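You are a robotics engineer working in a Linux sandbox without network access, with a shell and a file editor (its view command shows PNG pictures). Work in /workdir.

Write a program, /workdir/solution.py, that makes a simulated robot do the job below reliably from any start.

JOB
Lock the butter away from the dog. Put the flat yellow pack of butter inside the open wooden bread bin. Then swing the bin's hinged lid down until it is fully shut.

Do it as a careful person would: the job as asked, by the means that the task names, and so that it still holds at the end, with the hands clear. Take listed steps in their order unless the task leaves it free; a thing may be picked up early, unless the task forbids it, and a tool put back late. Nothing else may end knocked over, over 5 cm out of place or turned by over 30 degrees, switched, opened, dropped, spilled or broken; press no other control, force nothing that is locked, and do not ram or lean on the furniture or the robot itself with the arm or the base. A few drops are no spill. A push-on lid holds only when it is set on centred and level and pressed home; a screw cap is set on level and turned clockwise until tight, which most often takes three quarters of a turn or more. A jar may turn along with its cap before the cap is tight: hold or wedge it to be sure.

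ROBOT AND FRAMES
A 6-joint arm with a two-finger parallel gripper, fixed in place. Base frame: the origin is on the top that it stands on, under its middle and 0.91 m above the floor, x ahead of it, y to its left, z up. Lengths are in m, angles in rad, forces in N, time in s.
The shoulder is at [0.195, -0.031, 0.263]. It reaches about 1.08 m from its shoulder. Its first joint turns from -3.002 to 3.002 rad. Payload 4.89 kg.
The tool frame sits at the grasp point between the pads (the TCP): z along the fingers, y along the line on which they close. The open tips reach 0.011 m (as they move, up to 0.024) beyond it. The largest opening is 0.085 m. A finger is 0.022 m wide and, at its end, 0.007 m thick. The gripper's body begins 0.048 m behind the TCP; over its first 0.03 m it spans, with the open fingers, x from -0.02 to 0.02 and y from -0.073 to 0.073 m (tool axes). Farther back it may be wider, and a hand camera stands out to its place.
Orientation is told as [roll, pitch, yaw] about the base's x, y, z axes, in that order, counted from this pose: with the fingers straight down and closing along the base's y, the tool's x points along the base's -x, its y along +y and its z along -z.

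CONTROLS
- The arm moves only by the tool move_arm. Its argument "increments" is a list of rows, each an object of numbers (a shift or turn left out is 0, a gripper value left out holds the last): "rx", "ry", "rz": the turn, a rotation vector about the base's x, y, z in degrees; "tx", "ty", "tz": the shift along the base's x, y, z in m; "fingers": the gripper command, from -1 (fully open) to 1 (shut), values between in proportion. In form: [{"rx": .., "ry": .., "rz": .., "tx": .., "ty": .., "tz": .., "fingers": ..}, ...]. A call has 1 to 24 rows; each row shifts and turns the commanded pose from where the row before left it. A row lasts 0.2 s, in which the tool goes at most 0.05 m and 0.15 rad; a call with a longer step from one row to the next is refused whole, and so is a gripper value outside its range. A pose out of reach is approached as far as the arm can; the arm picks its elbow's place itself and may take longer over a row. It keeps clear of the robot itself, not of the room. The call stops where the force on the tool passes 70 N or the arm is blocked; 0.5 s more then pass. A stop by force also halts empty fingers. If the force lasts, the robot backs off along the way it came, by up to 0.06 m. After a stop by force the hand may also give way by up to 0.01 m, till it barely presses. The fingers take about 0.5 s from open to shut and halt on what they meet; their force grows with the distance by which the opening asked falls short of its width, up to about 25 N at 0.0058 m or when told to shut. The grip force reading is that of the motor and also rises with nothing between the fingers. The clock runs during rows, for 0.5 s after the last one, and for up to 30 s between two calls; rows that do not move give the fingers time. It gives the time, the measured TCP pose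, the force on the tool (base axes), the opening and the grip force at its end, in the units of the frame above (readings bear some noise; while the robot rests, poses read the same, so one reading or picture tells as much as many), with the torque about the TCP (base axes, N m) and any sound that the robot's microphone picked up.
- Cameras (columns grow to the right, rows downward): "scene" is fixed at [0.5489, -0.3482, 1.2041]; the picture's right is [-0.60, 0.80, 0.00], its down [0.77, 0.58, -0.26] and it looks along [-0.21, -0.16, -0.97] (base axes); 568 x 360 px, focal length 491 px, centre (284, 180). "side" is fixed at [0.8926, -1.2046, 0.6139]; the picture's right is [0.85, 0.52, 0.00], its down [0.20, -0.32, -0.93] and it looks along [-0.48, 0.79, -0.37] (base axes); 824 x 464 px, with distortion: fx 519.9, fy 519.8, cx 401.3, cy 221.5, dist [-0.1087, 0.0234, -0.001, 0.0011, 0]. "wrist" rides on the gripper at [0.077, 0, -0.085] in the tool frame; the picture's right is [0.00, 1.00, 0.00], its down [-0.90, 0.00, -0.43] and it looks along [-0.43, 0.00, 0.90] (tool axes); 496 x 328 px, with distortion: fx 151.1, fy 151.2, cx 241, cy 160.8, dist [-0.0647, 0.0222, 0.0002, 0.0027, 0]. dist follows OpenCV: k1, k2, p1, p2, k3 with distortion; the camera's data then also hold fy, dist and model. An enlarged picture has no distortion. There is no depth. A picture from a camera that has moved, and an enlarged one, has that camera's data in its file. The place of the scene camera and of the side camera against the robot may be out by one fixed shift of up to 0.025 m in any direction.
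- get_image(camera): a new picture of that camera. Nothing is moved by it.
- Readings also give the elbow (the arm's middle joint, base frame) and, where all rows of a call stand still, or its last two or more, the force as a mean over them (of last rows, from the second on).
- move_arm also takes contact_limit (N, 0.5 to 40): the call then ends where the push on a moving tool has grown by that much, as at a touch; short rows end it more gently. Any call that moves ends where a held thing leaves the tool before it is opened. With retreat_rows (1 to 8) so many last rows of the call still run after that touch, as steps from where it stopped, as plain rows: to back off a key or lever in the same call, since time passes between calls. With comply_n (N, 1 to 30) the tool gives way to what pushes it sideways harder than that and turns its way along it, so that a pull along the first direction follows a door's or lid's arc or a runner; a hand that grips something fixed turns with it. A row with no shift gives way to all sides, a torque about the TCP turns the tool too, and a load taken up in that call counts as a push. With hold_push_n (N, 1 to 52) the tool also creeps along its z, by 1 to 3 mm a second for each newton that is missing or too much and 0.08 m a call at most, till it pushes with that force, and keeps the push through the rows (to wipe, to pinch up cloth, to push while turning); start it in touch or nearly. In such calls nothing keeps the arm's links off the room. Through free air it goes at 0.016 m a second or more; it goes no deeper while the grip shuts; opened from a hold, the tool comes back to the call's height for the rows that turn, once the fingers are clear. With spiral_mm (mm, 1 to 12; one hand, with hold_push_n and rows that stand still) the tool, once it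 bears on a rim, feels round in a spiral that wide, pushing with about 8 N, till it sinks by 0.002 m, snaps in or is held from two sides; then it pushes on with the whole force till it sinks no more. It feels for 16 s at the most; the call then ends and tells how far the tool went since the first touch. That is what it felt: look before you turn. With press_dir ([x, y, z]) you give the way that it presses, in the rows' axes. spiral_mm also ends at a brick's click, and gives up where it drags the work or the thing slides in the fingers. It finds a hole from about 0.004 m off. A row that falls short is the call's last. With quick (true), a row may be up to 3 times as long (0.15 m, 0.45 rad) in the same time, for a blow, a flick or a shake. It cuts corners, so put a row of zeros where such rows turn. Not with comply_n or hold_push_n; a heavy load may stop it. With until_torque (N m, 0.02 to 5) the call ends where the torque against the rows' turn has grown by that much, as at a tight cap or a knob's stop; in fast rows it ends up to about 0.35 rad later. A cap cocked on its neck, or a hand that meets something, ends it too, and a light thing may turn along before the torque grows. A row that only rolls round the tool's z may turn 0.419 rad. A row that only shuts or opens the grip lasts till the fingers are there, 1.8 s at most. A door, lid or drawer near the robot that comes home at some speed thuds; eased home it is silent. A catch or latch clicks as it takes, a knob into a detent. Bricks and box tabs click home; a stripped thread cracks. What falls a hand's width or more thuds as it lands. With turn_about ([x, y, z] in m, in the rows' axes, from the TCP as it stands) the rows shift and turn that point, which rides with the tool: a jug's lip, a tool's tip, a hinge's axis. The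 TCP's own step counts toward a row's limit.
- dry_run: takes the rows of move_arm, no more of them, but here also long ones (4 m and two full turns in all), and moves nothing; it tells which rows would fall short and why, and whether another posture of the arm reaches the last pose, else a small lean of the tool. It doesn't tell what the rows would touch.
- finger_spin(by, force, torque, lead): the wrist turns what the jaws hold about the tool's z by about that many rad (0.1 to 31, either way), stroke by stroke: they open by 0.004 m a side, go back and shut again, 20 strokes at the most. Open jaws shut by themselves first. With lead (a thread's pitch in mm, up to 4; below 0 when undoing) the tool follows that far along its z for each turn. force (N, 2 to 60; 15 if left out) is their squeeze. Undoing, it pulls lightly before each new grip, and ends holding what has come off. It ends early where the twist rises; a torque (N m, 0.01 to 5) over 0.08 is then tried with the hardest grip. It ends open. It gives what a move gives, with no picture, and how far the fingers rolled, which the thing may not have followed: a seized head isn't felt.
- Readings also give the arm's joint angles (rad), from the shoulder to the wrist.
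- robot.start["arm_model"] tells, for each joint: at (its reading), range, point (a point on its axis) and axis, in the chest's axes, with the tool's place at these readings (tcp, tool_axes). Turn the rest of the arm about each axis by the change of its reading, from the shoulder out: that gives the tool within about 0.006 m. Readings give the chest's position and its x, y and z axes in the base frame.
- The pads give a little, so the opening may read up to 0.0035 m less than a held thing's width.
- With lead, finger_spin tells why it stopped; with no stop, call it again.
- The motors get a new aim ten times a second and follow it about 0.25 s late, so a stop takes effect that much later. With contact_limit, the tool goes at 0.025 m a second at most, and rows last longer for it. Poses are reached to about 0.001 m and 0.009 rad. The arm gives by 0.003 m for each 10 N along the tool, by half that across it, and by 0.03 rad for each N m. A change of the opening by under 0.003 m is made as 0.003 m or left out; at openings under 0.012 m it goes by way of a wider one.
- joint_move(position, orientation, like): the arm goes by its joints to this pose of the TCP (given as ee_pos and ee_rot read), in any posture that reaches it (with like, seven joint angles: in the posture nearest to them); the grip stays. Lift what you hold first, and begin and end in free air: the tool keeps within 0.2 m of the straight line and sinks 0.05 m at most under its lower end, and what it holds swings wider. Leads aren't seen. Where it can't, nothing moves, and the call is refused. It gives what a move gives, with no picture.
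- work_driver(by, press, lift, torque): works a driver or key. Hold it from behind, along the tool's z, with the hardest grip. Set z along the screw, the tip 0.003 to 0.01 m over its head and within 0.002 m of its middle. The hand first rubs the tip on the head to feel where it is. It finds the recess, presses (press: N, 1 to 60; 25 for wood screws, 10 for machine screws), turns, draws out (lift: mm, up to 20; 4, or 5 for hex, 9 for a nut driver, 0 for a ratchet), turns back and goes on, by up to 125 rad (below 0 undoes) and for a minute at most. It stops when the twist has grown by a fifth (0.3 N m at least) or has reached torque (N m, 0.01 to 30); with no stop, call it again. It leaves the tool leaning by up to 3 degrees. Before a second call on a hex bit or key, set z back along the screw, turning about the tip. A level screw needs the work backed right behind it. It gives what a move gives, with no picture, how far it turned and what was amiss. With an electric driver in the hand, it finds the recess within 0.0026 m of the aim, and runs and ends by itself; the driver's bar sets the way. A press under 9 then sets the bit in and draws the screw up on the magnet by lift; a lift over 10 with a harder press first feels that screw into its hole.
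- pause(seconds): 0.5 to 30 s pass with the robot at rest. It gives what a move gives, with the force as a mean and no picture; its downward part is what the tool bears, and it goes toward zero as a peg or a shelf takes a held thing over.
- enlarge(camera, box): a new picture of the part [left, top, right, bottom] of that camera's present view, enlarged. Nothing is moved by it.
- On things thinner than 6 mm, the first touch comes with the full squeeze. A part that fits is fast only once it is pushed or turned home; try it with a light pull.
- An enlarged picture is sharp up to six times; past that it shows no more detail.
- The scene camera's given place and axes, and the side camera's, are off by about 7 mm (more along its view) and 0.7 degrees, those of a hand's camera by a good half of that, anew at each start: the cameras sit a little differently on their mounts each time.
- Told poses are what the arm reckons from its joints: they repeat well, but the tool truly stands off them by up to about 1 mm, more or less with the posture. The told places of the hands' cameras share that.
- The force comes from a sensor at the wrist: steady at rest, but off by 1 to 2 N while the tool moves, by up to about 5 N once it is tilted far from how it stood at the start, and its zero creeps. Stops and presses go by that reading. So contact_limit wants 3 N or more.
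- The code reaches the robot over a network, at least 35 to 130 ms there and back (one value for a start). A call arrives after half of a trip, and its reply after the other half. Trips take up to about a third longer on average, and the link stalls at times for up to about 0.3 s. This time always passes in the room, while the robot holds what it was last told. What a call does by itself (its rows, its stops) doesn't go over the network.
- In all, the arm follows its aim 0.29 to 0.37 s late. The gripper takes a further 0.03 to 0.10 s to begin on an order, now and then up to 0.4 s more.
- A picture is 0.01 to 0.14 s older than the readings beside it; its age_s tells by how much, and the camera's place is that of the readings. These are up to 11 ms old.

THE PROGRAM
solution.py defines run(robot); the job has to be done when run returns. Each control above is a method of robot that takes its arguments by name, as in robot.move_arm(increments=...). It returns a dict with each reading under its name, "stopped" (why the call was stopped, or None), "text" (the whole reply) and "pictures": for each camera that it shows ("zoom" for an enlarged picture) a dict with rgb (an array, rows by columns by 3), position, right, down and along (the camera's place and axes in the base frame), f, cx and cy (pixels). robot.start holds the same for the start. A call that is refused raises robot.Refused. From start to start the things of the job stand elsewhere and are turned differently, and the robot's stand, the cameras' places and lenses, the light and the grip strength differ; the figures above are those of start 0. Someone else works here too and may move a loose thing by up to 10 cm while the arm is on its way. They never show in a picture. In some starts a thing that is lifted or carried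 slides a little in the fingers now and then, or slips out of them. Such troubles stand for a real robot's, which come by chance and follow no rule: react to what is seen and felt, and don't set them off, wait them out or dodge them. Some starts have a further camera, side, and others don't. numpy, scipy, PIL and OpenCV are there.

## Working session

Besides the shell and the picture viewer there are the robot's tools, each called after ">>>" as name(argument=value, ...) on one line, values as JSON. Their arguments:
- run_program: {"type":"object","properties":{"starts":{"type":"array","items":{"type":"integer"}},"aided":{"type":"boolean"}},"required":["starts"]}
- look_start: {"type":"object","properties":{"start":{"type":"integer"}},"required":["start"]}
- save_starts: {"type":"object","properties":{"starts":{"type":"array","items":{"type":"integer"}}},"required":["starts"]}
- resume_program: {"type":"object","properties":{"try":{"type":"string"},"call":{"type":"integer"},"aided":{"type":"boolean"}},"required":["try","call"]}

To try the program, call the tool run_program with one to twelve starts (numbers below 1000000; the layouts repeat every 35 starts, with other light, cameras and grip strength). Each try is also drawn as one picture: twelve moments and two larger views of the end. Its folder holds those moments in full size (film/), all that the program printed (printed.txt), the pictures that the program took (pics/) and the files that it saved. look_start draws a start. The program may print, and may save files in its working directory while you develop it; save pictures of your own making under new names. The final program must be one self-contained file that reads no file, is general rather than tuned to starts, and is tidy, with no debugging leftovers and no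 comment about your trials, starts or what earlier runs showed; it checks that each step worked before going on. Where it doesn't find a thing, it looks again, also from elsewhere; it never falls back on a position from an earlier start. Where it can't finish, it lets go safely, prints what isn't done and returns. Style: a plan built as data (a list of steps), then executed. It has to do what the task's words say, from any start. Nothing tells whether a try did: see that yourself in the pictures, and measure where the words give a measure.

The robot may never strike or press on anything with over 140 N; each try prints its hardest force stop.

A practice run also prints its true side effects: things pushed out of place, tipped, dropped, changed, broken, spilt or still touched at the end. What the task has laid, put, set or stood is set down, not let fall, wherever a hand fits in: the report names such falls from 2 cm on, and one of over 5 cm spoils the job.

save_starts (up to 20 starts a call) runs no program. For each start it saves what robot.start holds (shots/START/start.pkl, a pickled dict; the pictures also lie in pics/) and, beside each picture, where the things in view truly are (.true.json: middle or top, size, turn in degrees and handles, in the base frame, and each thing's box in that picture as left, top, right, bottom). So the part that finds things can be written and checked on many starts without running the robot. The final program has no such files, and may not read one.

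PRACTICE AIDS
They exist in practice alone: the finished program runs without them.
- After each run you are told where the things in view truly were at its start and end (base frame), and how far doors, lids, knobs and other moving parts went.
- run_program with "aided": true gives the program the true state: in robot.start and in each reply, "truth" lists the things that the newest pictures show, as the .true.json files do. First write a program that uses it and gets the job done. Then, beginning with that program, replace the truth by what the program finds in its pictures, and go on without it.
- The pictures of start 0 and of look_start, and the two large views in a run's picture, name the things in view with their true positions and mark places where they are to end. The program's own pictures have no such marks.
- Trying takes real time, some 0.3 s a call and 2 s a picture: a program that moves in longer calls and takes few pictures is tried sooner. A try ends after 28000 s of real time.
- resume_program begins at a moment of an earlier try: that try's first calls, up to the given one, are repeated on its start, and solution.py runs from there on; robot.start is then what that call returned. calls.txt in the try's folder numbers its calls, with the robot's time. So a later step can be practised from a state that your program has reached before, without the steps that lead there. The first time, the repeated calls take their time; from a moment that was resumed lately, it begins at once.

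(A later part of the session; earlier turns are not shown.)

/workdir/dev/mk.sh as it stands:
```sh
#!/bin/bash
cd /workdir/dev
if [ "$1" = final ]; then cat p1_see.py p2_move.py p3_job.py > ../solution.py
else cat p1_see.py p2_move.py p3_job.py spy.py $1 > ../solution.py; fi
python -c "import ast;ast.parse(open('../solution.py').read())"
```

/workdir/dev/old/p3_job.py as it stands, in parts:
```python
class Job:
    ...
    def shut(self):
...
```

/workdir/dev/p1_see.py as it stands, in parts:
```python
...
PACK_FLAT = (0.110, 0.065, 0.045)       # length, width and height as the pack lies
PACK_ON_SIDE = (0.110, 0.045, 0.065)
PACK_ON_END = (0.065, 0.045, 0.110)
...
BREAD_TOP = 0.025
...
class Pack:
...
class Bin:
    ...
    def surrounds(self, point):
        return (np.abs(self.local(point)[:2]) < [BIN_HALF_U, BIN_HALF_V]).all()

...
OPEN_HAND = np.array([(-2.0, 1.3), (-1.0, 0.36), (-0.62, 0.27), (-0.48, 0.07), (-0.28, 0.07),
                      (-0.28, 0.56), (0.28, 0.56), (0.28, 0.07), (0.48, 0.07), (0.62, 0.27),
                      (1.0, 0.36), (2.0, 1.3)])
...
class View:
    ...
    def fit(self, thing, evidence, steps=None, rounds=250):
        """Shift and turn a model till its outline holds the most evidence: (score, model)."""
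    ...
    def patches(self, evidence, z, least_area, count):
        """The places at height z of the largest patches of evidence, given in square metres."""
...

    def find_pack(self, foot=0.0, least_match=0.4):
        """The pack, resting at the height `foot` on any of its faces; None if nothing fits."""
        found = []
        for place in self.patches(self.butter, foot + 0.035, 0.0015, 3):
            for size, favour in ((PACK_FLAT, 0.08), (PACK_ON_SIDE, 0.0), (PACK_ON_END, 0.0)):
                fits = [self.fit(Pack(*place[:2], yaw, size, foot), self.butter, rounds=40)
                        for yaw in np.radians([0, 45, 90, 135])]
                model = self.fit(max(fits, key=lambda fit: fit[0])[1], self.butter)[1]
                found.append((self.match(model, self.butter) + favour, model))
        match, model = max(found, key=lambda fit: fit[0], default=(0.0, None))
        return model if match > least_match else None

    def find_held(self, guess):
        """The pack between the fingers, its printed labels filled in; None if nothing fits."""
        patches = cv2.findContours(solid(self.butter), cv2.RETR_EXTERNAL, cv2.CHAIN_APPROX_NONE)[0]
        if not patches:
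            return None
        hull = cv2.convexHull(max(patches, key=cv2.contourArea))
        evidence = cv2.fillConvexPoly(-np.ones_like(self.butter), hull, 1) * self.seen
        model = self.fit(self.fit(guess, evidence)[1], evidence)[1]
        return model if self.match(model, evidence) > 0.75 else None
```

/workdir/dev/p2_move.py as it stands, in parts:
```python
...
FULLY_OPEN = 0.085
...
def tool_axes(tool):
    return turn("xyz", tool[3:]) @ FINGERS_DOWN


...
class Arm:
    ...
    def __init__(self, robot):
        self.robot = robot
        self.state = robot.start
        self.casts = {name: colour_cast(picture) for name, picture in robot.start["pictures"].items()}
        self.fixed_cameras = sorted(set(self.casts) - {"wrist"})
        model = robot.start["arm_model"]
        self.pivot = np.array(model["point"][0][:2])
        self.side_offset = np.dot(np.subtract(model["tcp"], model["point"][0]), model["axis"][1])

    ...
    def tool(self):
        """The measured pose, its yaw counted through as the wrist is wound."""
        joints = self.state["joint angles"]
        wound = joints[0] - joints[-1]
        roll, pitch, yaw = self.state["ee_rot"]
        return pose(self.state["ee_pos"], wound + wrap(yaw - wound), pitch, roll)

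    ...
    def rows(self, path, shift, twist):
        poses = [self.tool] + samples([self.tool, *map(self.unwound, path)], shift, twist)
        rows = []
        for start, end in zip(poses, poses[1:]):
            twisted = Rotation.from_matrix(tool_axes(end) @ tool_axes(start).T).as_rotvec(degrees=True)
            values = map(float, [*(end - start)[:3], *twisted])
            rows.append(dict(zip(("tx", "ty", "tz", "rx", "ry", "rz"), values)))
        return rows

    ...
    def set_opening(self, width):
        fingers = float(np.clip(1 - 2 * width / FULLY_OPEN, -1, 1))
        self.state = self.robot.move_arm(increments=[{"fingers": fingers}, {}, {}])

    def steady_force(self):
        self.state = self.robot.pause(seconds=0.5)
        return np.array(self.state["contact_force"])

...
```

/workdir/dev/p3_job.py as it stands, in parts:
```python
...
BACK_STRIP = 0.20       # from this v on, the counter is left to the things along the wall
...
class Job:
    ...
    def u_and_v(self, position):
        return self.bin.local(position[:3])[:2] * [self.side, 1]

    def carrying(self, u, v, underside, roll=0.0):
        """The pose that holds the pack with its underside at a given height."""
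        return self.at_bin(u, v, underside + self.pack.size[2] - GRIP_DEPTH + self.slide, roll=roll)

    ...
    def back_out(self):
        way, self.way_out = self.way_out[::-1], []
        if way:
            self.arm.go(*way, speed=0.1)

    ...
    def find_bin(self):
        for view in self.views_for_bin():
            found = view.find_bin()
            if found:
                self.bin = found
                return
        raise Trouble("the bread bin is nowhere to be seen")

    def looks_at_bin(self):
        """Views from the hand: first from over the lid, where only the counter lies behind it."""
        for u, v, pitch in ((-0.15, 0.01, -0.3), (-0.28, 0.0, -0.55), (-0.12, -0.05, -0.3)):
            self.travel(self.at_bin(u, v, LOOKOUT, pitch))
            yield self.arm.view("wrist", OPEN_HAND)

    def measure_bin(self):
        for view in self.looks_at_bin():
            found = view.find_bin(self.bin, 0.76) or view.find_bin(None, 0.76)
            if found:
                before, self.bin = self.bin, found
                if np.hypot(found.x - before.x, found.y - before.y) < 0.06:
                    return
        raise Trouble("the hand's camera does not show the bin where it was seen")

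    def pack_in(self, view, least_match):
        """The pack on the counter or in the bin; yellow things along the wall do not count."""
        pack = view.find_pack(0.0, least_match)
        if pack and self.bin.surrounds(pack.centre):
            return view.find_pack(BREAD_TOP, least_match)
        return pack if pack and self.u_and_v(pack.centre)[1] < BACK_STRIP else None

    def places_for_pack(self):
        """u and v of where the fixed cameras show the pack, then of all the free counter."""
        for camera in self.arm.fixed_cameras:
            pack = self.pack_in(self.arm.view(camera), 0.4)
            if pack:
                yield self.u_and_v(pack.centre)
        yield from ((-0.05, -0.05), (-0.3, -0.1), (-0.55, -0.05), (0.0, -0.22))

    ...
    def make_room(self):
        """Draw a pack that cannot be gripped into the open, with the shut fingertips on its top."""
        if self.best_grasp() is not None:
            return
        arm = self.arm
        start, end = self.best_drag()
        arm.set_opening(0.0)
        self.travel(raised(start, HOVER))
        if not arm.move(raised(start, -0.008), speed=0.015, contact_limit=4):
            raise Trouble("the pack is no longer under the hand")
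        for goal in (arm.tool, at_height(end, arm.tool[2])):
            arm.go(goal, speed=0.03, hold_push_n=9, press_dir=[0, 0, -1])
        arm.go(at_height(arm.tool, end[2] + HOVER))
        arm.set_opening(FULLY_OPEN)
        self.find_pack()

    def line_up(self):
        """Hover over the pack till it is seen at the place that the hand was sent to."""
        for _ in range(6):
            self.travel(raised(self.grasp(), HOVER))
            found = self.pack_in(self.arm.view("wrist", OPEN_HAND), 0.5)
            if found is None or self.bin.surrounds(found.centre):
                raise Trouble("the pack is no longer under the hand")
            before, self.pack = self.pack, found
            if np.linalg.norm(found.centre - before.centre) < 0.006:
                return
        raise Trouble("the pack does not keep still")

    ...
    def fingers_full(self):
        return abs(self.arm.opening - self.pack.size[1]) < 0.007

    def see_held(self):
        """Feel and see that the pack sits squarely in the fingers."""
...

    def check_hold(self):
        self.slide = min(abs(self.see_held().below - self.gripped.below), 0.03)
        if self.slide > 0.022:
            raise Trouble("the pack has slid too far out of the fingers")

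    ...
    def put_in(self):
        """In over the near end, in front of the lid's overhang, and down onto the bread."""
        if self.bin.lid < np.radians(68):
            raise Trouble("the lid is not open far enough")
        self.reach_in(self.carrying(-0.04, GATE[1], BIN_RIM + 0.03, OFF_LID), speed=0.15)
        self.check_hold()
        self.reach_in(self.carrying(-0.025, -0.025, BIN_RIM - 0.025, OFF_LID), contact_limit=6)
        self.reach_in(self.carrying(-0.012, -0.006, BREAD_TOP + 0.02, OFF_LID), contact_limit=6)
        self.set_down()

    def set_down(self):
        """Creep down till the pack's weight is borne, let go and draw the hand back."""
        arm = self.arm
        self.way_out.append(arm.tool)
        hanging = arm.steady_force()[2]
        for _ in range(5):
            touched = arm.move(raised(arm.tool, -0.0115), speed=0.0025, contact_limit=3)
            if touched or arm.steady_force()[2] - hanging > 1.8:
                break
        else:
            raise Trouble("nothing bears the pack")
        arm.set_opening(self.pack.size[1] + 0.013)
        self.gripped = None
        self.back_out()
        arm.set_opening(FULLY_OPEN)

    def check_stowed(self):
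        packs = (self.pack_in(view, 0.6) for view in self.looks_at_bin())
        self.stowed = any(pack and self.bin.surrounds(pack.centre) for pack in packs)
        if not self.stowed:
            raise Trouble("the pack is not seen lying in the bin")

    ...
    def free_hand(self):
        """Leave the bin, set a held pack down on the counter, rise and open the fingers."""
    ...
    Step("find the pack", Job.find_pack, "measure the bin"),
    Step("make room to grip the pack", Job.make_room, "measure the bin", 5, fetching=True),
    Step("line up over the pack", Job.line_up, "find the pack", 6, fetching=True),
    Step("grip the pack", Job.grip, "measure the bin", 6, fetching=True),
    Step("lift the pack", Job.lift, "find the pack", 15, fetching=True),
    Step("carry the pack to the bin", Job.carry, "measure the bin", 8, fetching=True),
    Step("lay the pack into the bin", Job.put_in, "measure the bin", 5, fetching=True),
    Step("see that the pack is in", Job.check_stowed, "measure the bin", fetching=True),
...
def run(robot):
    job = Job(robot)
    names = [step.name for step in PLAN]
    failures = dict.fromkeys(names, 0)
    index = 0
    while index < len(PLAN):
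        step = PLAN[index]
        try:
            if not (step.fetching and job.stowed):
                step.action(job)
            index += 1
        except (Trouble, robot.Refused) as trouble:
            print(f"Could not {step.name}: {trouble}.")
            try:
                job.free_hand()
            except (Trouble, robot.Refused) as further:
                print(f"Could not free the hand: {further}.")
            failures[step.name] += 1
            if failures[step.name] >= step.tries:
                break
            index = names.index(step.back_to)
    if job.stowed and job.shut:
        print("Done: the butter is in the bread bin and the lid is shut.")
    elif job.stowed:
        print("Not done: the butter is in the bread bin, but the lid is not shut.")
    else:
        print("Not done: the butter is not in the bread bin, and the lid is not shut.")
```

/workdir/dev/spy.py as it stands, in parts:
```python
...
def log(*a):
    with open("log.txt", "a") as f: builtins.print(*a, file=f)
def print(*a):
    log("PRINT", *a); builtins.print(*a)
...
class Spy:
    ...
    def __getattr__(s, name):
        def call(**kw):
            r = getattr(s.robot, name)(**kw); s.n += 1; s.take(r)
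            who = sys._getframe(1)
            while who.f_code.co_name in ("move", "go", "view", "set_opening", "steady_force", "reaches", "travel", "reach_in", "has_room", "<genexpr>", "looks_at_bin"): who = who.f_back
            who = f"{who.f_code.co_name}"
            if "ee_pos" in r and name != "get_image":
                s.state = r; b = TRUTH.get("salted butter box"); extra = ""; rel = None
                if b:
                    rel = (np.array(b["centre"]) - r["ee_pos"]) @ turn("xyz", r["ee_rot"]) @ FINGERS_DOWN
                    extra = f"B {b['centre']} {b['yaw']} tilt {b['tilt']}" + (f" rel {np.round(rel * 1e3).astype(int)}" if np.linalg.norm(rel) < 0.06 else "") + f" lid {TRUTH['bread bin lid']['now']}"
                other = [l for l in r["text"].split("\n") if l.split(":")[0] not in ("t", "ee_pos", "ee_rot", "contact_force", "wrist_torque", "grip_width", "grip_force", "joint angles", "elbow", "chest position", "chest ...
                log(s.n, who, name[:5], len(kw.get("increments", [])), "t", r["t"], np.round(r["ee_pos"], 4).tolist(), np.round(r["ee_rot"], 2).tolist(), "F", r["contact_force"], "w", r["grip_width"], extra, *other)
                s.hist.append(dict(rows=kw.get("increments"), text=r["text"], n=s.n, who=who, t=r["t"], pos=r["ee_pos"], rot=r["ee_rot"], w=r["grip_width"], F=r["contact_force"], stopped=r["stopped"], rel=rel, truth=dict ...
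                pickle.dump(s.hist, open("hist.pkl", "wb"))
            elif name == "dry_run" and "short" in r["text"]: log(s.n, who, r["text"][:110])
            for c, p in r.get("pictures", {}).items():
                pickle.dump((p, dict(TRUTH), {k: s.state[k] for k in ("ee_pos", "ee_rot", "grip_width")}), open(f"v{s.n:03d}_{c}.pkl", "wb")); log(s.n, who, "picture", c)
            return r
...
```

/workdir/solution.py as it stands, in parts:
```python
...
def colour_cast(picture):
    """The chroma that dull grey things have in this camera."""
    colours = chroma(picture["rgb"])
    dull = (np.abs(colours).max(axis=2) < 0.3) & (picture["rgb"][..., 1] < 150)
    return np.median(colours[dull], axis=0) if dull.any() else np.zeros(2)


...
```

>>> resume_program(try="022_start32", call=20, aided=true)

```text
start 32: the program ran to its end; ended at 22 s after 2 calls; force stops 0; side effects: salted butter box is still touched; picture: runs/023_start32/film.png
truly, at the start (base frame, m): salted butter box middle [0.267, -0.504, 0.023], turned 172.0 degrees; bread bin inside top [0.594, -0.608, 0.012], turned -45.0 degrees; bread bin lid middle [0.654, -0.548, 0.253], turned to 80.0 degrees (shut 0.0, open 88.0); lavender stalk middle [0.697, -0.197, 0.314], turned -46.0 degrees; short lavender stalk middle [0.718, -0.159, 0.297], turned -45.0 degrees; black paint brush middle [0.731, -0.166, 0.301], turned -48.0 degrees; red ribbon bow middle [0.643, -0.184, 0.235], turned -45.0 degrees; white brush pot middle [0.714, -0.176, 0.263], turned -45.0 degrees
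truly, at the end (base frame, m): salted butter box middle [0.365, -0.42, 0.182], turned 135.0 degrees; bread bin inside top [0.594, -0.608, 0.012], turned -45.0 degrees; bread bin lid middle [0.654, -0.548, 0.253], turned to 80.0 degrees (shut 0.0, open 88.0); slice of bread middle [0.541, -0.556, 0.019]; bin liner roll middle [0.499, -0.25, 0.028], turned -77.0 degrees; kitchen spray bottle middle [0.639, -0.299, 0.134], turned -45.0 degrees; bread bin middle [0.594, -0.608, 0.065], turned -45.0 degrees; red ribbon bow middle [0.643, -0.184, 0.235], turned -45.0 degrees; pink measuring cup middle [0.46, -0.106, 0.024], turned -45.0 degrees; slice of bread middle [0.636, -0.651, 0.019]; lavender stalk middle [0.697, -0.197, 0.314], turned -46.0 degrees; succulent tray middle [0.762, -0.288, 0.239], turned -45.0 degrees; white brush pot middle [0.714, -0.176, 0.263], turned -45.0 degrees
truly, parts that move: bread bin lid turns from 0 (shut) to 88 (open) degrees: 80 at the start, 80 to 80 on the way, 80 at the end; left cupboard right door turns from 0 (shut) to 100 (open) degrees: 0 at the start, 0 to 0 on the way, 0 at the end; window top drawer slides from 0 (shut) to 420 (open) mm: 0 at the start, 0 to 0 on the way, 0 at the end
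['stopped', 'text', 'taken', 'truth', 'pictures'] taken
['stopped', 'text', 't', 'ee_pos', 'ee_rot', 'contact_force', 'mean force', 'wrist_torque', 'grip_width', 'grip_force', 'joint angles', 'elbow', 'chest position', 'chest axes', 'truth', 'pictures']
```

```bash
cd /workdir/dev; python3 - <<'E'
s=open('p1_see.py').read()
a=s.index("    def find_pack(self"); b=s.index("    def find_held")
s=s[:a]+'''    def find_pack(self, foot, least_match, allowed):
        """The pack, resting at the height `foot` in an allowed place; None if nothing fits."""
        found = []
        for place in filter(allowed, self.patches(self.butter, foot + 0.035, 0.0015, 4)):
            for size, favour in ((PACK_FLAT, 0.08), (PACK_ON_SIDE, 0.0), (PACK_ON_END, 0.0)):
                fits = [self.fit(Pack(*place[:2], yaw, size, foot), self.butter, rounds=40)
                        for yaw in np.radians([0, 45, 90, 135])]
                model = self.fit(max(fits, key=lambda fit: fit[0])[1], self.butter)[1]
                found.append((self.match(model, self.butter) + favour, model))
        match, model = max(found, key=lambda fit: fit[0], default=(0.0, None))
        return model if match > least_match else None

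'''+s[b:]
open('p1_see.py','w').write(s)

s=open('p3_job.py').read()
a=s.index("    def pack_in(self"); b=s.index("    def places_for_pack")
s=s[:a]+'''    def on_free_counter(self, place):
        return self.u_and_v(place)[1] < BACK_STRIP and not self.bin.surrounds(place)

    def pack_in(self, view, least_match):
        """The pack on the counter or in the bin; yellow things along the wall do not count."""
        return (view.find_pack(0.0, least_match, self.on_free_counter)
                or view.find_pack(BREAD_TOP, least_match, self.bin.surrounds))

'''+s[b:]
s=s.replace('''            found = self.pack_in(self.arm.view("wrist", OPEN_HAND), 0.5)
            if found is None or self.bin.surrounds(found.centre):
''','''            found = self.arm.view("wrist", OPEN_HAND).find_pack(0.0, 0.5, self.on_free_counter)
            if found is None:
''')
s=s.replace('''        packs = (self.pack_in(view, 0.6) for view in self.looks_at_bin())
        self.stowed = any(pack and self.bin.surrounds(pack.centre) for pack in packs)
''','''        self.stowed = any(view.find_pack(BREAD_TOP, 0.6, self.bin.surrounds)
                          for view in self.looks_at_bin())
''')
s=s.replace('''    def check_hold(self):
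        self.slide = min(abs(self.see_held().below - self.gripped.below), 0.03)
        if self.slide > 0.022:
''','''    def measure_slide(self):
        self.slide = min(abs(self.see_held().below - self.gripped.below), 0.03)

    def check_hold(self):
        self.measure_slide()
        if self.slide > 0.022:
''')
s=s.replace('''OFF_LID), speed=0.15)
        self.check_hold()
''','''OFF_LID), speed=0.15)
        self.measure_slide()
''')
s=s.replace('''        self.back_out()
        if self.gripped and self.fingers_full():
''','''        self.back_out()
        arm.rest()
        if self.gripped and self.fingers_full():
''')
s=s.replace("hanging = arm.steady_force()[2]","hanging = arm.rest()[2]").replace("arm.steady_force()[2] - hanging","arm.rest()[2] - hanging")
s=s.replace('''        arm.set_opening(FULLY_OPEN)


@dataclass
class Step''','''        arm.set_opening(FULLY_OPEN)

    def recover(self):
        for _ in range(3):
            try:
                self.free_hand()
                return
            except (Trouble, self.arm.robot.Refused) as trouble:
                print(f"Could not free the hand: {trouble}.")


@dataclass
class Step''')
s=s.replace('''            try:
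                job.free_hand()
            except (Trouble, robot.Refused) as further:
                print(f"Could not free the hand: {further}.")
''','''            job.recover()
''')
open('p3_job.py','w').write(s)
s=open('p2_move.py').read()
s=s.replace('''    def steady_force(self):
''','''    def rest(self):
        """Keep still for a moment; tells the force on the tool."""
''')
open('p2_move.py','w').write(s)
E
sed -i 's/"steady_force"/"rest"/' spy.py; ./mk.sh; grep -n "steady_force" *.py | grep -v ^x_
```

```text
(no output)
```

>>> run_program(starts=[27,32,40,58,62,67,75,93], aided=true)

```text
start 27: the program ran to its end; ended at 98 s after 64 calls; force stops 0; side effects: none; picture: runs/024_start27/film.png
truly, at the start (base frame, m): salted butter box middle [0.377, -0.258, 0.023], turned 117.0 degrees; bread bin inside top [0.665, -0.608, 0.012], turned -45.0 degrees; bread bin lid middle [0.725, -0.548, 0.253], turned to 80.0 degrees (shut 0.0, open 88.0); lavender stalk middle [0.768, -0.197, 0.314], turned -46.0 degrees; red ribbon bow middle [0.714, -0.184, 0.235], turned -45.0 degrees; short lavender stalk middle [0.788, -0.159, 0.297], turned -45.0 degrees; extractor wall switch middle [0.425, 0.113, 0.174], turned to -9.0 degrees (shut -9.0, open 9.0); spray trigger middle [0.686, -0.275, 0.213], turned to -0.0 degrees (shut 0.0, open 22.0); black paint brush middle [0.802, -0.166, 0.301], turned -48.0 degrees; white brush pot middle [0.785, -0.176, 0.263], turned -45.0 degrees
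truly, at the end (base frame, m): salted butter box middle [0.659, -0.6, 0.047], turned 137.0 degrees; bread bin inside top [0.665, -0.608, 0.012], turned -45.0 degrees; bread bin lid middle [0.664, -0.609, 0.138], turned to -0.0 degrees (shut 0.0, open 88.0); spray trigger middle [0.686, -0.275, 0.213], turned to -0.0 degrees (shut 0.0, open 22.0); lavender stalk middle [0.768, -0.197, 0.314], turned -46.0 degrees; succulent tray middle [0.833, -0.288, 0.239], turned -45.0 degrees; red ribbon bow middle [0.714, -0.184, 0.235], turned -45.0 degrees; kitchen spray bottle middle [0.709, -0.299, 0.134], turned -45.0 degrees; bread bin middle [0.665, -0.608, 0.065], turned -45.0 degrees; slice of bread middle [0.611, -0.556, 0.019]; white brush pot middle [0.785, -0.176, 0.263], turned -45.0 degrees; plant food dropper bottle middle [0.912, -0.318, 0.265], turned -45.0 degrees; short lavender stalk middle [0.788, -0.159, 0.297], turned -45.0 degrees; black paint brush middle [0.802, -0.166, 0.301], turned -48.0 degrees; white ginger jar middle [0.877, -0.2, 0.293], turned -45.0 degrees
truly, parts that move: bread bin lid turns from 0 (shut) to 88 (open) degrees: 80 at the start, -0 to 80 on the way, -0 at the end; extractor wall switch turns from -9 (shut) to 9 (open) degrees: -9 at the start, -9 to -9 on the way, -9 at the end; spray trigger turns from 0 (shut) to 22 (open) degrees: -0 at the start, -0 to -0 on the way, -0 at the end; soap plunger slides from 0 (shut) to 14 (open) mm: -0 at the start, -0 to -0 on the way, -0 at the end
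Could not lift the pack: stopped in row 4: the held thing left the tool.
Done: the butter is in the bread bin and the lid is shut.

start 32: the program ran to its end; ended at 106 s after 73 calls; force stops 0; side effects: none; picture: runs/024_start32/film.png
truly, at the start (base frame, m): salted butter box middle [0.267, -0.504, 0.023], turned 172.0 degrees; bread bin inside top [0.594, -0.608, 0.012], turned -45.0 degrees; bread bin lid middle [0.654, -0.548, 0.253], turned to 80.0 degrees (shut 0.0, open 88.0); lavender stalk middle [0.697, -0.197, 0.314], turned -46.0 degrees; short lavender stalk middle [0.718, -0.159, 0.297], turned -45.0 degrees; black paint brush middle [0.731, -0.166, 0.301], turned -48.0 degrees; red ribbon bow middle [0.643, -0.184, 0.235], turned -45.0 degrees; white brush pot middle [0.714, -0.176, 0.263], turned -45.0 degrees
truly, at the end (base frame, m): salted butter box middle [0.585, -0.598, 0.047], turned 135.0 degrees; bread bin lid middle [0.593, -0.609, 0.138], turned to -0.0 degrees (shut 0.0, open 88.0); spray trigger middle [0.615, -0.275, 0.213], turned to -0.0 degrees (shut 0.0, open 22.0); lavender stalk middle [0.697, -0.197, 0.314], turned -46.0 degrees; succulent tray middle [0.762, -0.288, 0.239], turned -45.0 degrees; red ribbon bow middle [0.643, -0.184, 0.235], turned -45.0 degrees; kitchen spray bottle middle [0.639, -0.299, 0.134], turned -45.0 degrees; bread bin middle [0.594, -0.608, 0.065], turned -45.0 degrees; slice of bread middle [0.541, -0.556, 0.019]; white brush pot middle [0.714, -0.176, 0.263], turned -45.0 degrees; plant food dropper bottle middle [0.842, -0.318, 0.265], turned -45.0 degrees; short lavender stalk middle [0.718, -0.159, 0.297], turned -45.0 degrees; black paint brush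 middle [0.731, -0.166, 0.301], turned -48.0 degrees; white ginger jar middle [0.806, -0.2, 0.293], turned -45.0 degrees
truly, parts that move: bread bin lid turns from 0 (shut) to 88 (open) degrees: 80 at the start, -0 to 80 on the way, -0 at the end; spray trigger turns from 0 (shut) to 22 (open) degrees: -0 at the start, -0 to -0 on the way, -0 at the end; left cupboard right door turns from 0 (shut) to 100 (open) degrees: 0 at the start, 0 to 0 on the way, 0 at the end; window top drawer slides from 0 (shut) to 420 (open) mm: 0 at the start, 0 to 0 on the way, 0 at the end; soap plunger slides from 0 (shut) to 14 (open) mm: -0 at the start, -0 to -0 on the way, -0 at the end; window second drawer slides from 0 (shut) to 420 (open) mm: 0 at the start, 0 to 0 on the way, 0 at the end
Could not carry the pack to the bin: stopped in row 7: the held thing left the tool.
Done: the butter is in the bread bin and the lid is shut.

start 40: the program ran to its end; ended at 85 s after 45 calls; force stops 0; side effects: none; picture: runs/024_start40/film.png
truly, at the start (base frame, m): salted butter box middle [0.223, -0.511, 0.023], turned -177.0 degrees; bread bin inside top [0.63, -0.643, 0.012], turned -45.0 degrees; bread bin lid middle [0.689, -0.583, 0.253], turned to 80.0 degrees (shut 0.0, open 88.0)
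truly, at the end (base frame, m): salted butter box middle [0.614, -0.637, 0.047], turned 135.0 degrees; bread bin lid middle [0.628, -0.644, 0.138], turned to -0.0 degrees (shut 0.0, open 88.0); spray trigger middle [0.65, -0.311, 0.213], turned to -0.0 degrees (shut 0.0, open 22.0); lavender stalk middle [0.732, -0.233, 0.314], turned -46.0 degrees; succulent tray middle [0.798, -0.324, 0.239], turned -45.0 degrees; red ribbon bow middle [0.678, -0.22, 0.235], turned -45.0 degrees; kitchen spray bottle middle [0.674, -0.334, 0.134], turned -45.0 degrees; bread bin middle [0.63, -0.643, 0.065], turned -45.0 degrees; slice of bread middle [0.576, -0.591, 0.019]; white brush pot middle [0.75, -0.212, 0.263], turned -45.0 degrees; plant food dropper bottle middle [0.877, -0.353, 0.265], turned -45.0 degrees; white ginger jar middle [0.842, -0.236, 0.293], turned -45.0 degrees
truly, parts that move: bread bin lid turns from 0 (shut) to 88 (open) degrees: 80 at the start, -0 to 80 on the way, -0 at the end; spray trigger turns from 0 (shut) to 22 (open) degrees: -0 at the start, -0 to -0 on the way, -0 at the end; soap plunger slides from 0 (shut) to 14 (open) mm: -0 at the start, -0 to -0 on the way, -0 at the end; left cupboard right door turns from 0 (shut) to 100 (open) degrees: 0 at the start, 0 to 0 on the way, 0 at the end; window top drawer slides from 0 (shut) to 420 (open) mm: 0 at the start, 0 to 0 on the way, 0 at the end; window second drawer slides from 0 (shut) to 420 (open) mm: 0 at the start, 0 to 0 on the way, 0 at the end
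Done: the butter is in the bread bin and the lid is shut.

start 58: the program ran to its end; ended at 81 s after 43 calls; force stops 0; side effects: none; picture: runs/024_start58/film.png
truly, at the start (base frame, m): salted butter box middle [0.207, -0.421, 0.023], turned 168.0 degrees; bread bin inside top [0.63, -0.643, 0.012], turned -45.0 degrees; bread bin lid middle [0.689, -0.583, 0.253], turned to 80.0 degrees (shut 0.0, open 88.0); extractor wall switch middle [0.39, 0.078, 0.174], turned to -9.0 degrees (shut -9.0, open 9.0)
truly, at the end (base frame, m): salted butter box middle [0.621, -0.637, 0.047], turned 135.0 degrees; bread bin lid middle [0.628, -0.644, 0.138], turned to -0.0 degrees (shut 0.0, open 88.0); spray trigger middle [0.65, -0.311, 0.213], turned to -0.0 degrees (shut 0.0, open 22.0); lavender stalk middle [0.732, -0.233, 0.314], turned -46.0 degrees; succulent tray middle [0.798, -0.324, 0.239], turned -45.0 degrees; red ribbon bow middle [0.678, -0.22, 0.235], turned -45.0 degrees; kitchen spray bottle middle [0.674, -0.334, 0.134], turned -45.0 degrees; bread bin middle [0.63, -0.643, 0.065], turned -45.0 degrees; slice of bread middle [0.576, -0.591, 0.019]; white brush pot middle [0.75, -0.212, 0.263], turned -45.0 degrees; plant food dropper bottle middle [0.877, -0.353, 0.265], turned -45.0 degrees; short lavender stalk middle [0.753, -0.194, 0.297], turned -45.0 degrees; black paint brush middle [0.766, -0.201, 0.301], turned -48.0 degrees; white ginger jar middle [0.842, -0.236, 0.293], turned -45.0 degrees; soap plunger middle [0.894, -0.548, 0.151], slid to -0.0 (shut 0.0, open 0.014)
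truly, parts that move: bread bin lid turns from 0 (shut) to 88 (open) degrees: 80 at the start, -0 to 80 on the way, -0 at the end; extractor wall switch turns from -9 (shut) to 9 (open) degrees: -9 at the start, -9 to -9 on the way, -9 at the end; spray trigger turns from 0 (shut) to 22 (open) degrees: -0 at the start, -0 to -0 on the way, -0 at the end; soap plunger slides from 0 (shut) to 14 (open) mm: -0 at the start, -0 to -0 on the way, -0 at the end; left cupboard right door turns from 0 (shut) to 100 (open) degrees: 0 at the start, 0 to 0 on the way, 0 at the end; window top drawer slides from 0 (shut) to 420 (open) mm: 0 at the start, 0 to 0 on the way, 0 at the end
Done: the butter is in the bread bin and the lid is shut.

start 62: the program ran to its end; ended at 102 s after 68 calls; force stops 0; side effects: none; picture: runs/024_start62/film.png
truly, at the start (base frame, m): salted butter box middle [0.377, -0.258, 0.023], turned 117.0 degrees; bread bin inside top [0.665, -0.608, 0.012], turned -45.0 degrees; bread bin lid middle [0.725, -0.548, 0.253], turned to 80.0 degrees (shut 0.0, open 88.0)
truly, at the end (base frame, m): salted butter box middle [0.656, -0.599, 0.047], turned 135.0 degrees; bread bin lid middle [0.664, -0.609, 0.138], turned to -0.0 degrees (shut 0.0, open 88.0); spray trigger middle [0.686, -0.275, 0.213], turned to -0.0 degrees (shut 0.0, open 22.0); lavender stalk middle [0.768, -0.197, 0.314], turned -46.0 degrees; succulent tray middle [0.833, -0.288, 0.239], turned -45.0 degrees; red ribbon bow middle [0.714, -0.184, 0.235], turned -45.0 degrees; kitchen spray bottle middle [0.709, -0.299, 0.134], turned -45.0 degrees; bread bin middle [0.665, -0.608, 0.065], turned -45.0 degrees; slice of bread middle [0.611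, -0.556, 0.018]; white brush pot middle [0.785, -0.176, 0.263], turned -45.0 degrees; plant food dropper bottle middle [0.912, -0.318, 0.265], turned -45.0 degrees; short lavender stalk middle [0.788, -0.159, 0.297], turned -45.0 degrees; black paint brush middle [0.802, -0.166, 0.301], turned -48.0 degrees; white ginger jar middle [0.877, -0.2, 0.293], turned -45.0 degrees
truly, parts that move: bread bin lid turns from 0 (shut) to 88 (open) degrees: 80 at the start, -0 to 80 on the way, -0 at the end; spray trigger turns from 0 (shut) to 22 (open) degrees: -0 at the start, -0 to -0 on the way, -0 at the end; extractor wall switch turns from -9 (shut) to 9 (open) degrees: -9 at the start, -9 to -9 on the way, -9 at the end; soap plunger slides from 0 (shut) to 14 (open) mm: -0 at the start, -0 to -0 on the way, -0 at the end; window top drawer slides from 0 (shut) to 420 (open) mm: 0 at the start, 0 to 0 on the way, 0 at the end
Could not carry the pack to the bin: stopped in row 8: the held thing left the tool.
Done: the butter is in the bread bin and the lid is shut.

start 67: the program ran to its end; ended at 80 s after 42 calls; force stops 0; side effects: none; picture: runs/024_start67/film.png
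truly, at the start (base frame, m): salted butter box middle [0.267, -0.504, 0.023], turned 172.0 degrees; bread bin inside top [0.594, -0.608, 0.012], turned -45.0 degrees; bread bin lid middle [0.654, -0.548, 0.253], turned to 80.0 degrees (shut 0.0, open 88.0); spray trigger middle [0.615, -0.275, 0.213], turned to -0.0 degrees (shut 0.0, open 22.0); lavender stalk middle [0.697, -0.197, 0.314], turned -46.0 degrees; red ribbon bow middle [0.643, -0.184, 0.235], turned -45.0 degrees
truly, at the end (base frame, m): salted butter box middle [0.586, -0.602, 0.047], turned 135.0 degrees; bread bin lid middle [0.593, -0.609, 0.138], turned to -0.0 degrees (shut 0.0, open 88.0); spray trigger middle [0.615, -0.275, 0.213], turned to -0.0 degrees (shut 0.0, open 22.0); lavender stalk middle [0.697, -0.197, 0.314], turned -46.0 degrees; succulent tray middle [0.762, -0.288, 0.239], turned -45.0 degrees; red ribbon bow middle [0.643, -0.184, 0.235], turned -45.0 degrees; kitchen spray bottle middle [0.639, -0.299, 0.134], turned -45.0 degrees; bread bin middle [0.594, -0.608, 0.065], turned -45.0 degrees; slice of bread middle [0.541, -0.556, 0.019]; plant food dropper bottle middle [0.842, -0.318, 0.265], turned -45.0 degrees; white brush pot middle [0.714, -0.176, 0.263], turned -45.0 degrees; short lavender stalk middle [0.718, -0.159, 0.297], turned -45.0 degrees; black paint brush middle [0.731, -0.166, 0.301], turned -48.0 degrees; white ginger jar middle [0.806, -0.2, 0.293], turned -45.0 degrees; soap plunger middle [0.859, -0.513, 0.151], slid to -0.0 (shut 0.0, open 0.014)
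truly, parts that move: bread bin lid turns from 0 (shut) to 88 (open) degrees: 80 at the start, -0 to 80 on the way, -0 at the end; spray trigger turns from 0 (shut) to 22 (open) degrees: -0 at the start, -0 to -0 on the way, -0 at the end; soap plunger slides from 0 (shut) to 14 (open) mm: -0 at the start, -0 to -0 on the way, -0 at the end; window top drawer slides from 0 (shut) to 420 (open) mm: 0 at the start, 0 to 0 on the way, 0 at the end; left cupboard right door turns from 0 (shut) to 100 (open) degrees: 0 at the start, 0 to 0 on the way, 0 at the end
Done: the butter is in the bread bin and the lid is shut.

start 75: the program ran to its end; ended at 83 s after 44 calls; force stops 0; side effects: none; picture: runs/024_start75/film.png
truly, at the start (base frame, m): salted butter box middle [0.223, -0.511, 0.023], turned -177.0 degrees; bread bin inside top [0.629, -0.643, 0.012], turned -45.0 degrees; bread bin lid middle [0.689, -0.584, 0.253], turned to 80.0 degrees (shut 0.0, open 88.0)
truly, at the end (base frame, m): salted butter box middle [0.621, -0.638, 0.047], turned 136.0 degrees; bread bin inside top [0.629, -0.643, 0.012], turned -45.0 degrees; bread bin lid middle [0.628, -0.645, 0.138], turned to -0.0 degrees (shut 0.0, open 88.0); spray trigger middle [0.65, -0.311, 0.213], turned to -0.0 degrees (shut 0.0, open 22.0); lavender stalk middle [0.732, -0.233, 0.314], turned -46.0 degrees; succulent tray middle [0.798, -0.324, 0.239], turned -45.0 degrees; red ribbon bow middle [0.678, -0.22, 0.235], turned -45.0 degrees; kitchen spray bottle middle [0.674, -0.334, 0.134], turned -45.0 degrees; bread bin middle [0.629, -0.643, 0.065], turned -45.0 degrees; slice of bread middle [0.576, -0.591, 0.019]; plant food dropper bottle middle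 [0.877, -0.354, 0.265], turned -45.0 degrees; white brush pot middle [0.75, -0.212, 0.263], turned -45.0 degrees; short lavender stalk middle [0.753, -0.195, 0.297], turned -45.0 degrees; black paint brush middle [0.766, -0.201, 0.301], turned -48.0 degrees; white ginger jar middle [0.841, -0.236, 0.293], turned -45.0 degrees; soap plunger middle [0.894, -0.548, 0.151], slid to -0.0 (shut 0.0, open 0.014)
truly, parts that move: bread bin lid turns from 0 (shut) to 88 (open) degrees: 80 at the start, -0 to 80 on the way, -0 at the end; soap plunger slides from 0 (shut) to 14 (open) mm: -0 at the start, -0 to -0 on the way, -0 at the end; spray trigger turns from 0 (shut) to 22 (open) degrees: -0 at the start, -0 to -0 on the way, -0 at the end; left cupboard right door turns from 0 (shut) to 100 (open) degrees: 0 at the start, 0 to 0 on the way, 0 at the end
Done: the butter is in the bread bin and the lid is shut.

start 93: the program ran to its end; ended at 81 s after 42 calls; force stops 0; side effects: none; picture: runs/024_start93/film.png
truly, at the start (base frame, m): salted butter box middle [0.207, -0.421, 0.023], turned 168.0 degrees; bread bin inside top [0.63, -0.643, 0.012], turned -45.0 degrees; bread bin lid middle [0.689, -0.583, 0.253], turned to 80.0 degrees (shut 0.0, open 88.0)
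truly, at the end (base frame, m): salted butter box middle [0.629, -0.632, 0.047], turned 135.0 degrees; bread bin lid middle [0.628, -0.644, 0.138], turned to -0.0 degrees (shut 0.0, open 88.0); spray trigger middle [0.65, -0.311, 0.213], turned to -0.0 degrees (shut 0.0, open 22.0); lavender stalk middle [0.732, -0.233, 0.314], turned -46.0 degrees; succulent tray middle [0.798, -0.324, 0.239], turned -45.0 degrees; red ribbon bow middle [0.678, -0.22, 0.235], turned -45.0 degrees; kitchen spray bottle middle [0.674, -0.334, 0.134], turned -45.0 degrees; bread bin middle [0.63, -0.643, 0.065], turned -45.0 degrees; white brush pot middle [0.75, -0.212, 0.263], turned -45.0 degrees; plant food dropper bottle middle [0.877, -0.353, 0.265], turned -45.0 degrees; short lavender stalk middle [0.753, -0.194, 0.297], turned -45.0 degrees; black paint brush middle [0.766, -0.201, 0.301], turned -48.0 degrees; white ginger jar middle [0.842, -0.236, 0.293], turned -45.0 degrees; soap plunger middle [0.894, -0.548, 0.151], slid to -0.0 (shut 0.0, open 0.014)
truly, parts that move: bread bin lid turns from 0 (shut) to 88 (open) degrees: 80 at the start, -0 to 80 on the way, -0 at the end; spray trigger turns from 0 (shut) to 22 (open) degrees: -0 at the start, -0 to -0 on the way, -0 at the end; soap plunger slides from 0 (shut) to 14 (open) mm: -0 at the start, -0 to -0 on the way, -0 at the end; left cupboard right door turns from 0 (shut) to 100 (open) degrees: 0 at the start, 0 to 0 on the way, 0 at the end; window top drawer slides from 0 (shut) to 420 (open) mm: 0 at the start, 0 to 0 on the way, 0 at the end; window second drawer slides from 0 (shut) to 420 (open) mm: 0 at the start, 0 to 0 on the way, 0 at the end
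Done: the butter is in the bread bin and the lid is shut.
```

```bash
cd /workdir; python3 dev/summ.py 024 | cut -c1-420; cat > dev/margins.py <<'E'
import glob,re,sys,collections,numpy as np
D=collections.defaultdict(list)
for lg in sorted(glob.glob('/workdir/runs/*/log.txt')):
    if int(lg.split('/')[-2][:3])<int(sys.argv[1]): continue
    who=None
    for l in open(lg):
        m=re.match(r'(\d+) (\S+) picture (\w+)',l)
        if m: who=m[2]+' '+m[3]; n=m[1]
        m=re.search(r'SEE (bin|pack) \S+ \S+ yaw \S+ match (\S+) (?:lid|h) (\S+).*?(?:ERR (\S+) (\S+) (\S+))?$',l.strip())
        if m: D[who+' '+m[1]].append((float(m[2]),float(m[3]),*[float(x or 0) for x in m.groups()[3:]],lg.split('/')[-2]+':'+n))
for k,v in D.items():
    A=np.array([x[:5] for x in v]); print(k,len(v),'match min',A[:,0].min(),v[A[:,0].argmin()][5],'med',np.median(A[:,0]),'maxerr',np.abs(A[:,2:]).max(0),'lid/h',sorted(set(np.round(A[:,1],3 if 'pack' in k.split()[-1] else 0).tolist())))
E
python3 dev/margins.py 24
```

```text
27 t 98 elbow 0.01 end (-0.010,0.001,0.047) tilt 1 lid -0.0 touch [0.1701] | 19:lift SLIP hand (-0.451,0.043,0.095) pack (-0.451,0.044,0.023) tilt 0 | lift the pack: stopped in row 4: the held thing left the tool. / Done
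32 t 106 elbow 0.01 end (-0.013,0.001,0.047) tilt 0 lid -0.0 touch [0.1697] | 10:line_up moved (-0.305,-0.158,0.023)->(-0.350,-0.114,0.023); 13:line_up moved (-0.350,-0.114,0.023)->(-0.363,-0.101,0.023); 25:carry SLIP hand (-0.290,-0.028,0.185) pack (-0.307,-0.041,0.023) tilt 0 | carry the pack to the bin: stopped in row 7: the held thing left the t / Done
40 t 84 elbow -0.03 end (-0.016,-0.007,0.047) tilt 0 lid -0.0 touch [0.1691] |  | Done
58 t 81 elbow -0.02 end (-0.011,-0.002,0.047) tilt 0 lid -0.0 touch [0.1699] |  | Done
62 t 102 elbow 0.00 end (-0.013,0.000,0.047) tilt 1 lid -0.0 touch [0.1697] | 21:carry SLIP hand (-0.314,-0.023,0.172) pack (-0.365,0.003,0.023) tilt 0; 49:put_in slide [0, 0, 7] tilt 4 | carry the pack to the bin: stopped in row 8: the held thing left the t / Done
67 t 80 elbow -0.03 end (-0.010,-0.001,0.047) tilt 0 lid -0.0 touch [0.1702] |  | Done
75 t 83 elbow 0.01 end (-0.009,-0.002,0.047) tilt 0 lid -0.0 touch [0.1698] |  | Done
93 t 81 elbow -0.00 end (-0.008,0.007,0.047) tilt 0 lid -0.0 touch [0.1704] |  | Done
views_for_bin scene bin 8 match min 0.83 024_start27:1 med 0.98 maxerr [31.2 22.1  1.2] lid/h [80.0, 81.0, 82.0]
measure_bin wrist bin 26 match min 0.79 024_start27:3 med 0.96 maxerr [10.4 10.9  1.7] lid/h [0.0, 1.0, 78.0, 79.0, 80.0]
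places_for_pack scene pack 7 match min 0.75 024_start27:23 med 0.91 maxerr [34.5 17.8 17.2] lid/h [0.045, 0.11]
find_pack wrist pack 11 match min 0.92 024_start32:34 med 0.94 maxerr [7.3 7.3 2.1] lid/h [0.045]
line_up wrist pack 19 match min 0.92 024_start32:38 med 0.94 maxerr [7.8 4.4 1.1] lid/h [0.045]
check_stowed wrist pack 8 match min 0.81 024_start27:54 med 0.83 maxerr [18.9  5.6  2.6] lid/h [0.045]
places_for_pack side pack 3 match min 0.58 024_start75:5 med 0.62 maxerr [64.7 34.3 18. ] lid/h [0.045]
```

```bash
cd /workdir/dev; python3 - <<'E'
s=open('p3_job.py').read()
s=s.replace("view.find_bin(self.bin, 0.76) or view.find_bin(None, 0.76)","view.find_bin(self.bin, 0.72) or view.find_bin(None, 0.72)")
s=s.replace("self.carrying(-0.012, -0.006, BREAD_TOP + 0.02","self.carrying(-0.012, -0.003, BREAD_TOP + 0.02")
s=s.replace('"measure the bin", 5, fetching=True),\n    Step("line up','"measure the bin", 6, fetching=True),\n    Step("line up')
s=s.replace('"find the pack", 6, fetching','"find the pack", 10, fetching').replace('"find the pack", 15, fetching','"find the pack", 20, fetching')
s=s.replace('"measure the bin", 8, fetching','"measure the bin", 15, fetching').replace('Job.put_in, "measure the bin", 5,','Job.put_in, "measure the bin", 8,')
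s=s.replace("but the lid is not shut.\")","but the lid is not seen to be shut.\")")
open('p3_job.py','w').write(s)
s=open('p2_move.py').read()
s=s.replace('''        self.casts = {name: colour_cast(picture) for name, picture in robot.start["pictures"].items()}
''','''        pictures = robot.start["pictures"]
        self.casts = {camera: colour_cast(picture) for camera, picture in pictures.items()}
''').replace('sorted(set(self.casts) - {"wrist"})','sorted(set(pictures) - {"wrist"})')
s=s.replace('''            twisted = Rotation.from_matrix(tool_axes(end) @ tool_axes(start).T).as_rotvec(degrees=True)
            values = map(float, [*(end - start)[:3], *twisted])
''','''            rotation = Rotation.from_matrix(tool_axes(end) @ tool_axes(start).T)
            values = map(float, [*(end - start)[:3], *rotation.as_rotvec(degrees=True)])
''')
open('p2_move.py','w').write(s)
E
./mk.sh final; cd ..; wc solution.py; awk 'length>100{print FILENAME": "FNR}' solution.py; python3 -m pyflakes solution.py 2>&1 | head; python3 - <<'E'
import re
s=open('/workdir/solution.py').read()
for n in set(re.findall(r'def (\w+)',s))|set(re.findall(r'\b([A-Z][A-Z_]{2,})\b',s)):
    if len(re.findall(r'\b'+n+r'\b',s))<2: print('unused',n)
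E
```

```text
  792  3878 33890 solution.py
python3.13: No module named pyflakes
unused LINE_AA
unused MORPH_OPEN
unused run
unused CHAIN_APPROX_NONE
unused __post_init__
unused RETR_EXTERNAL
```

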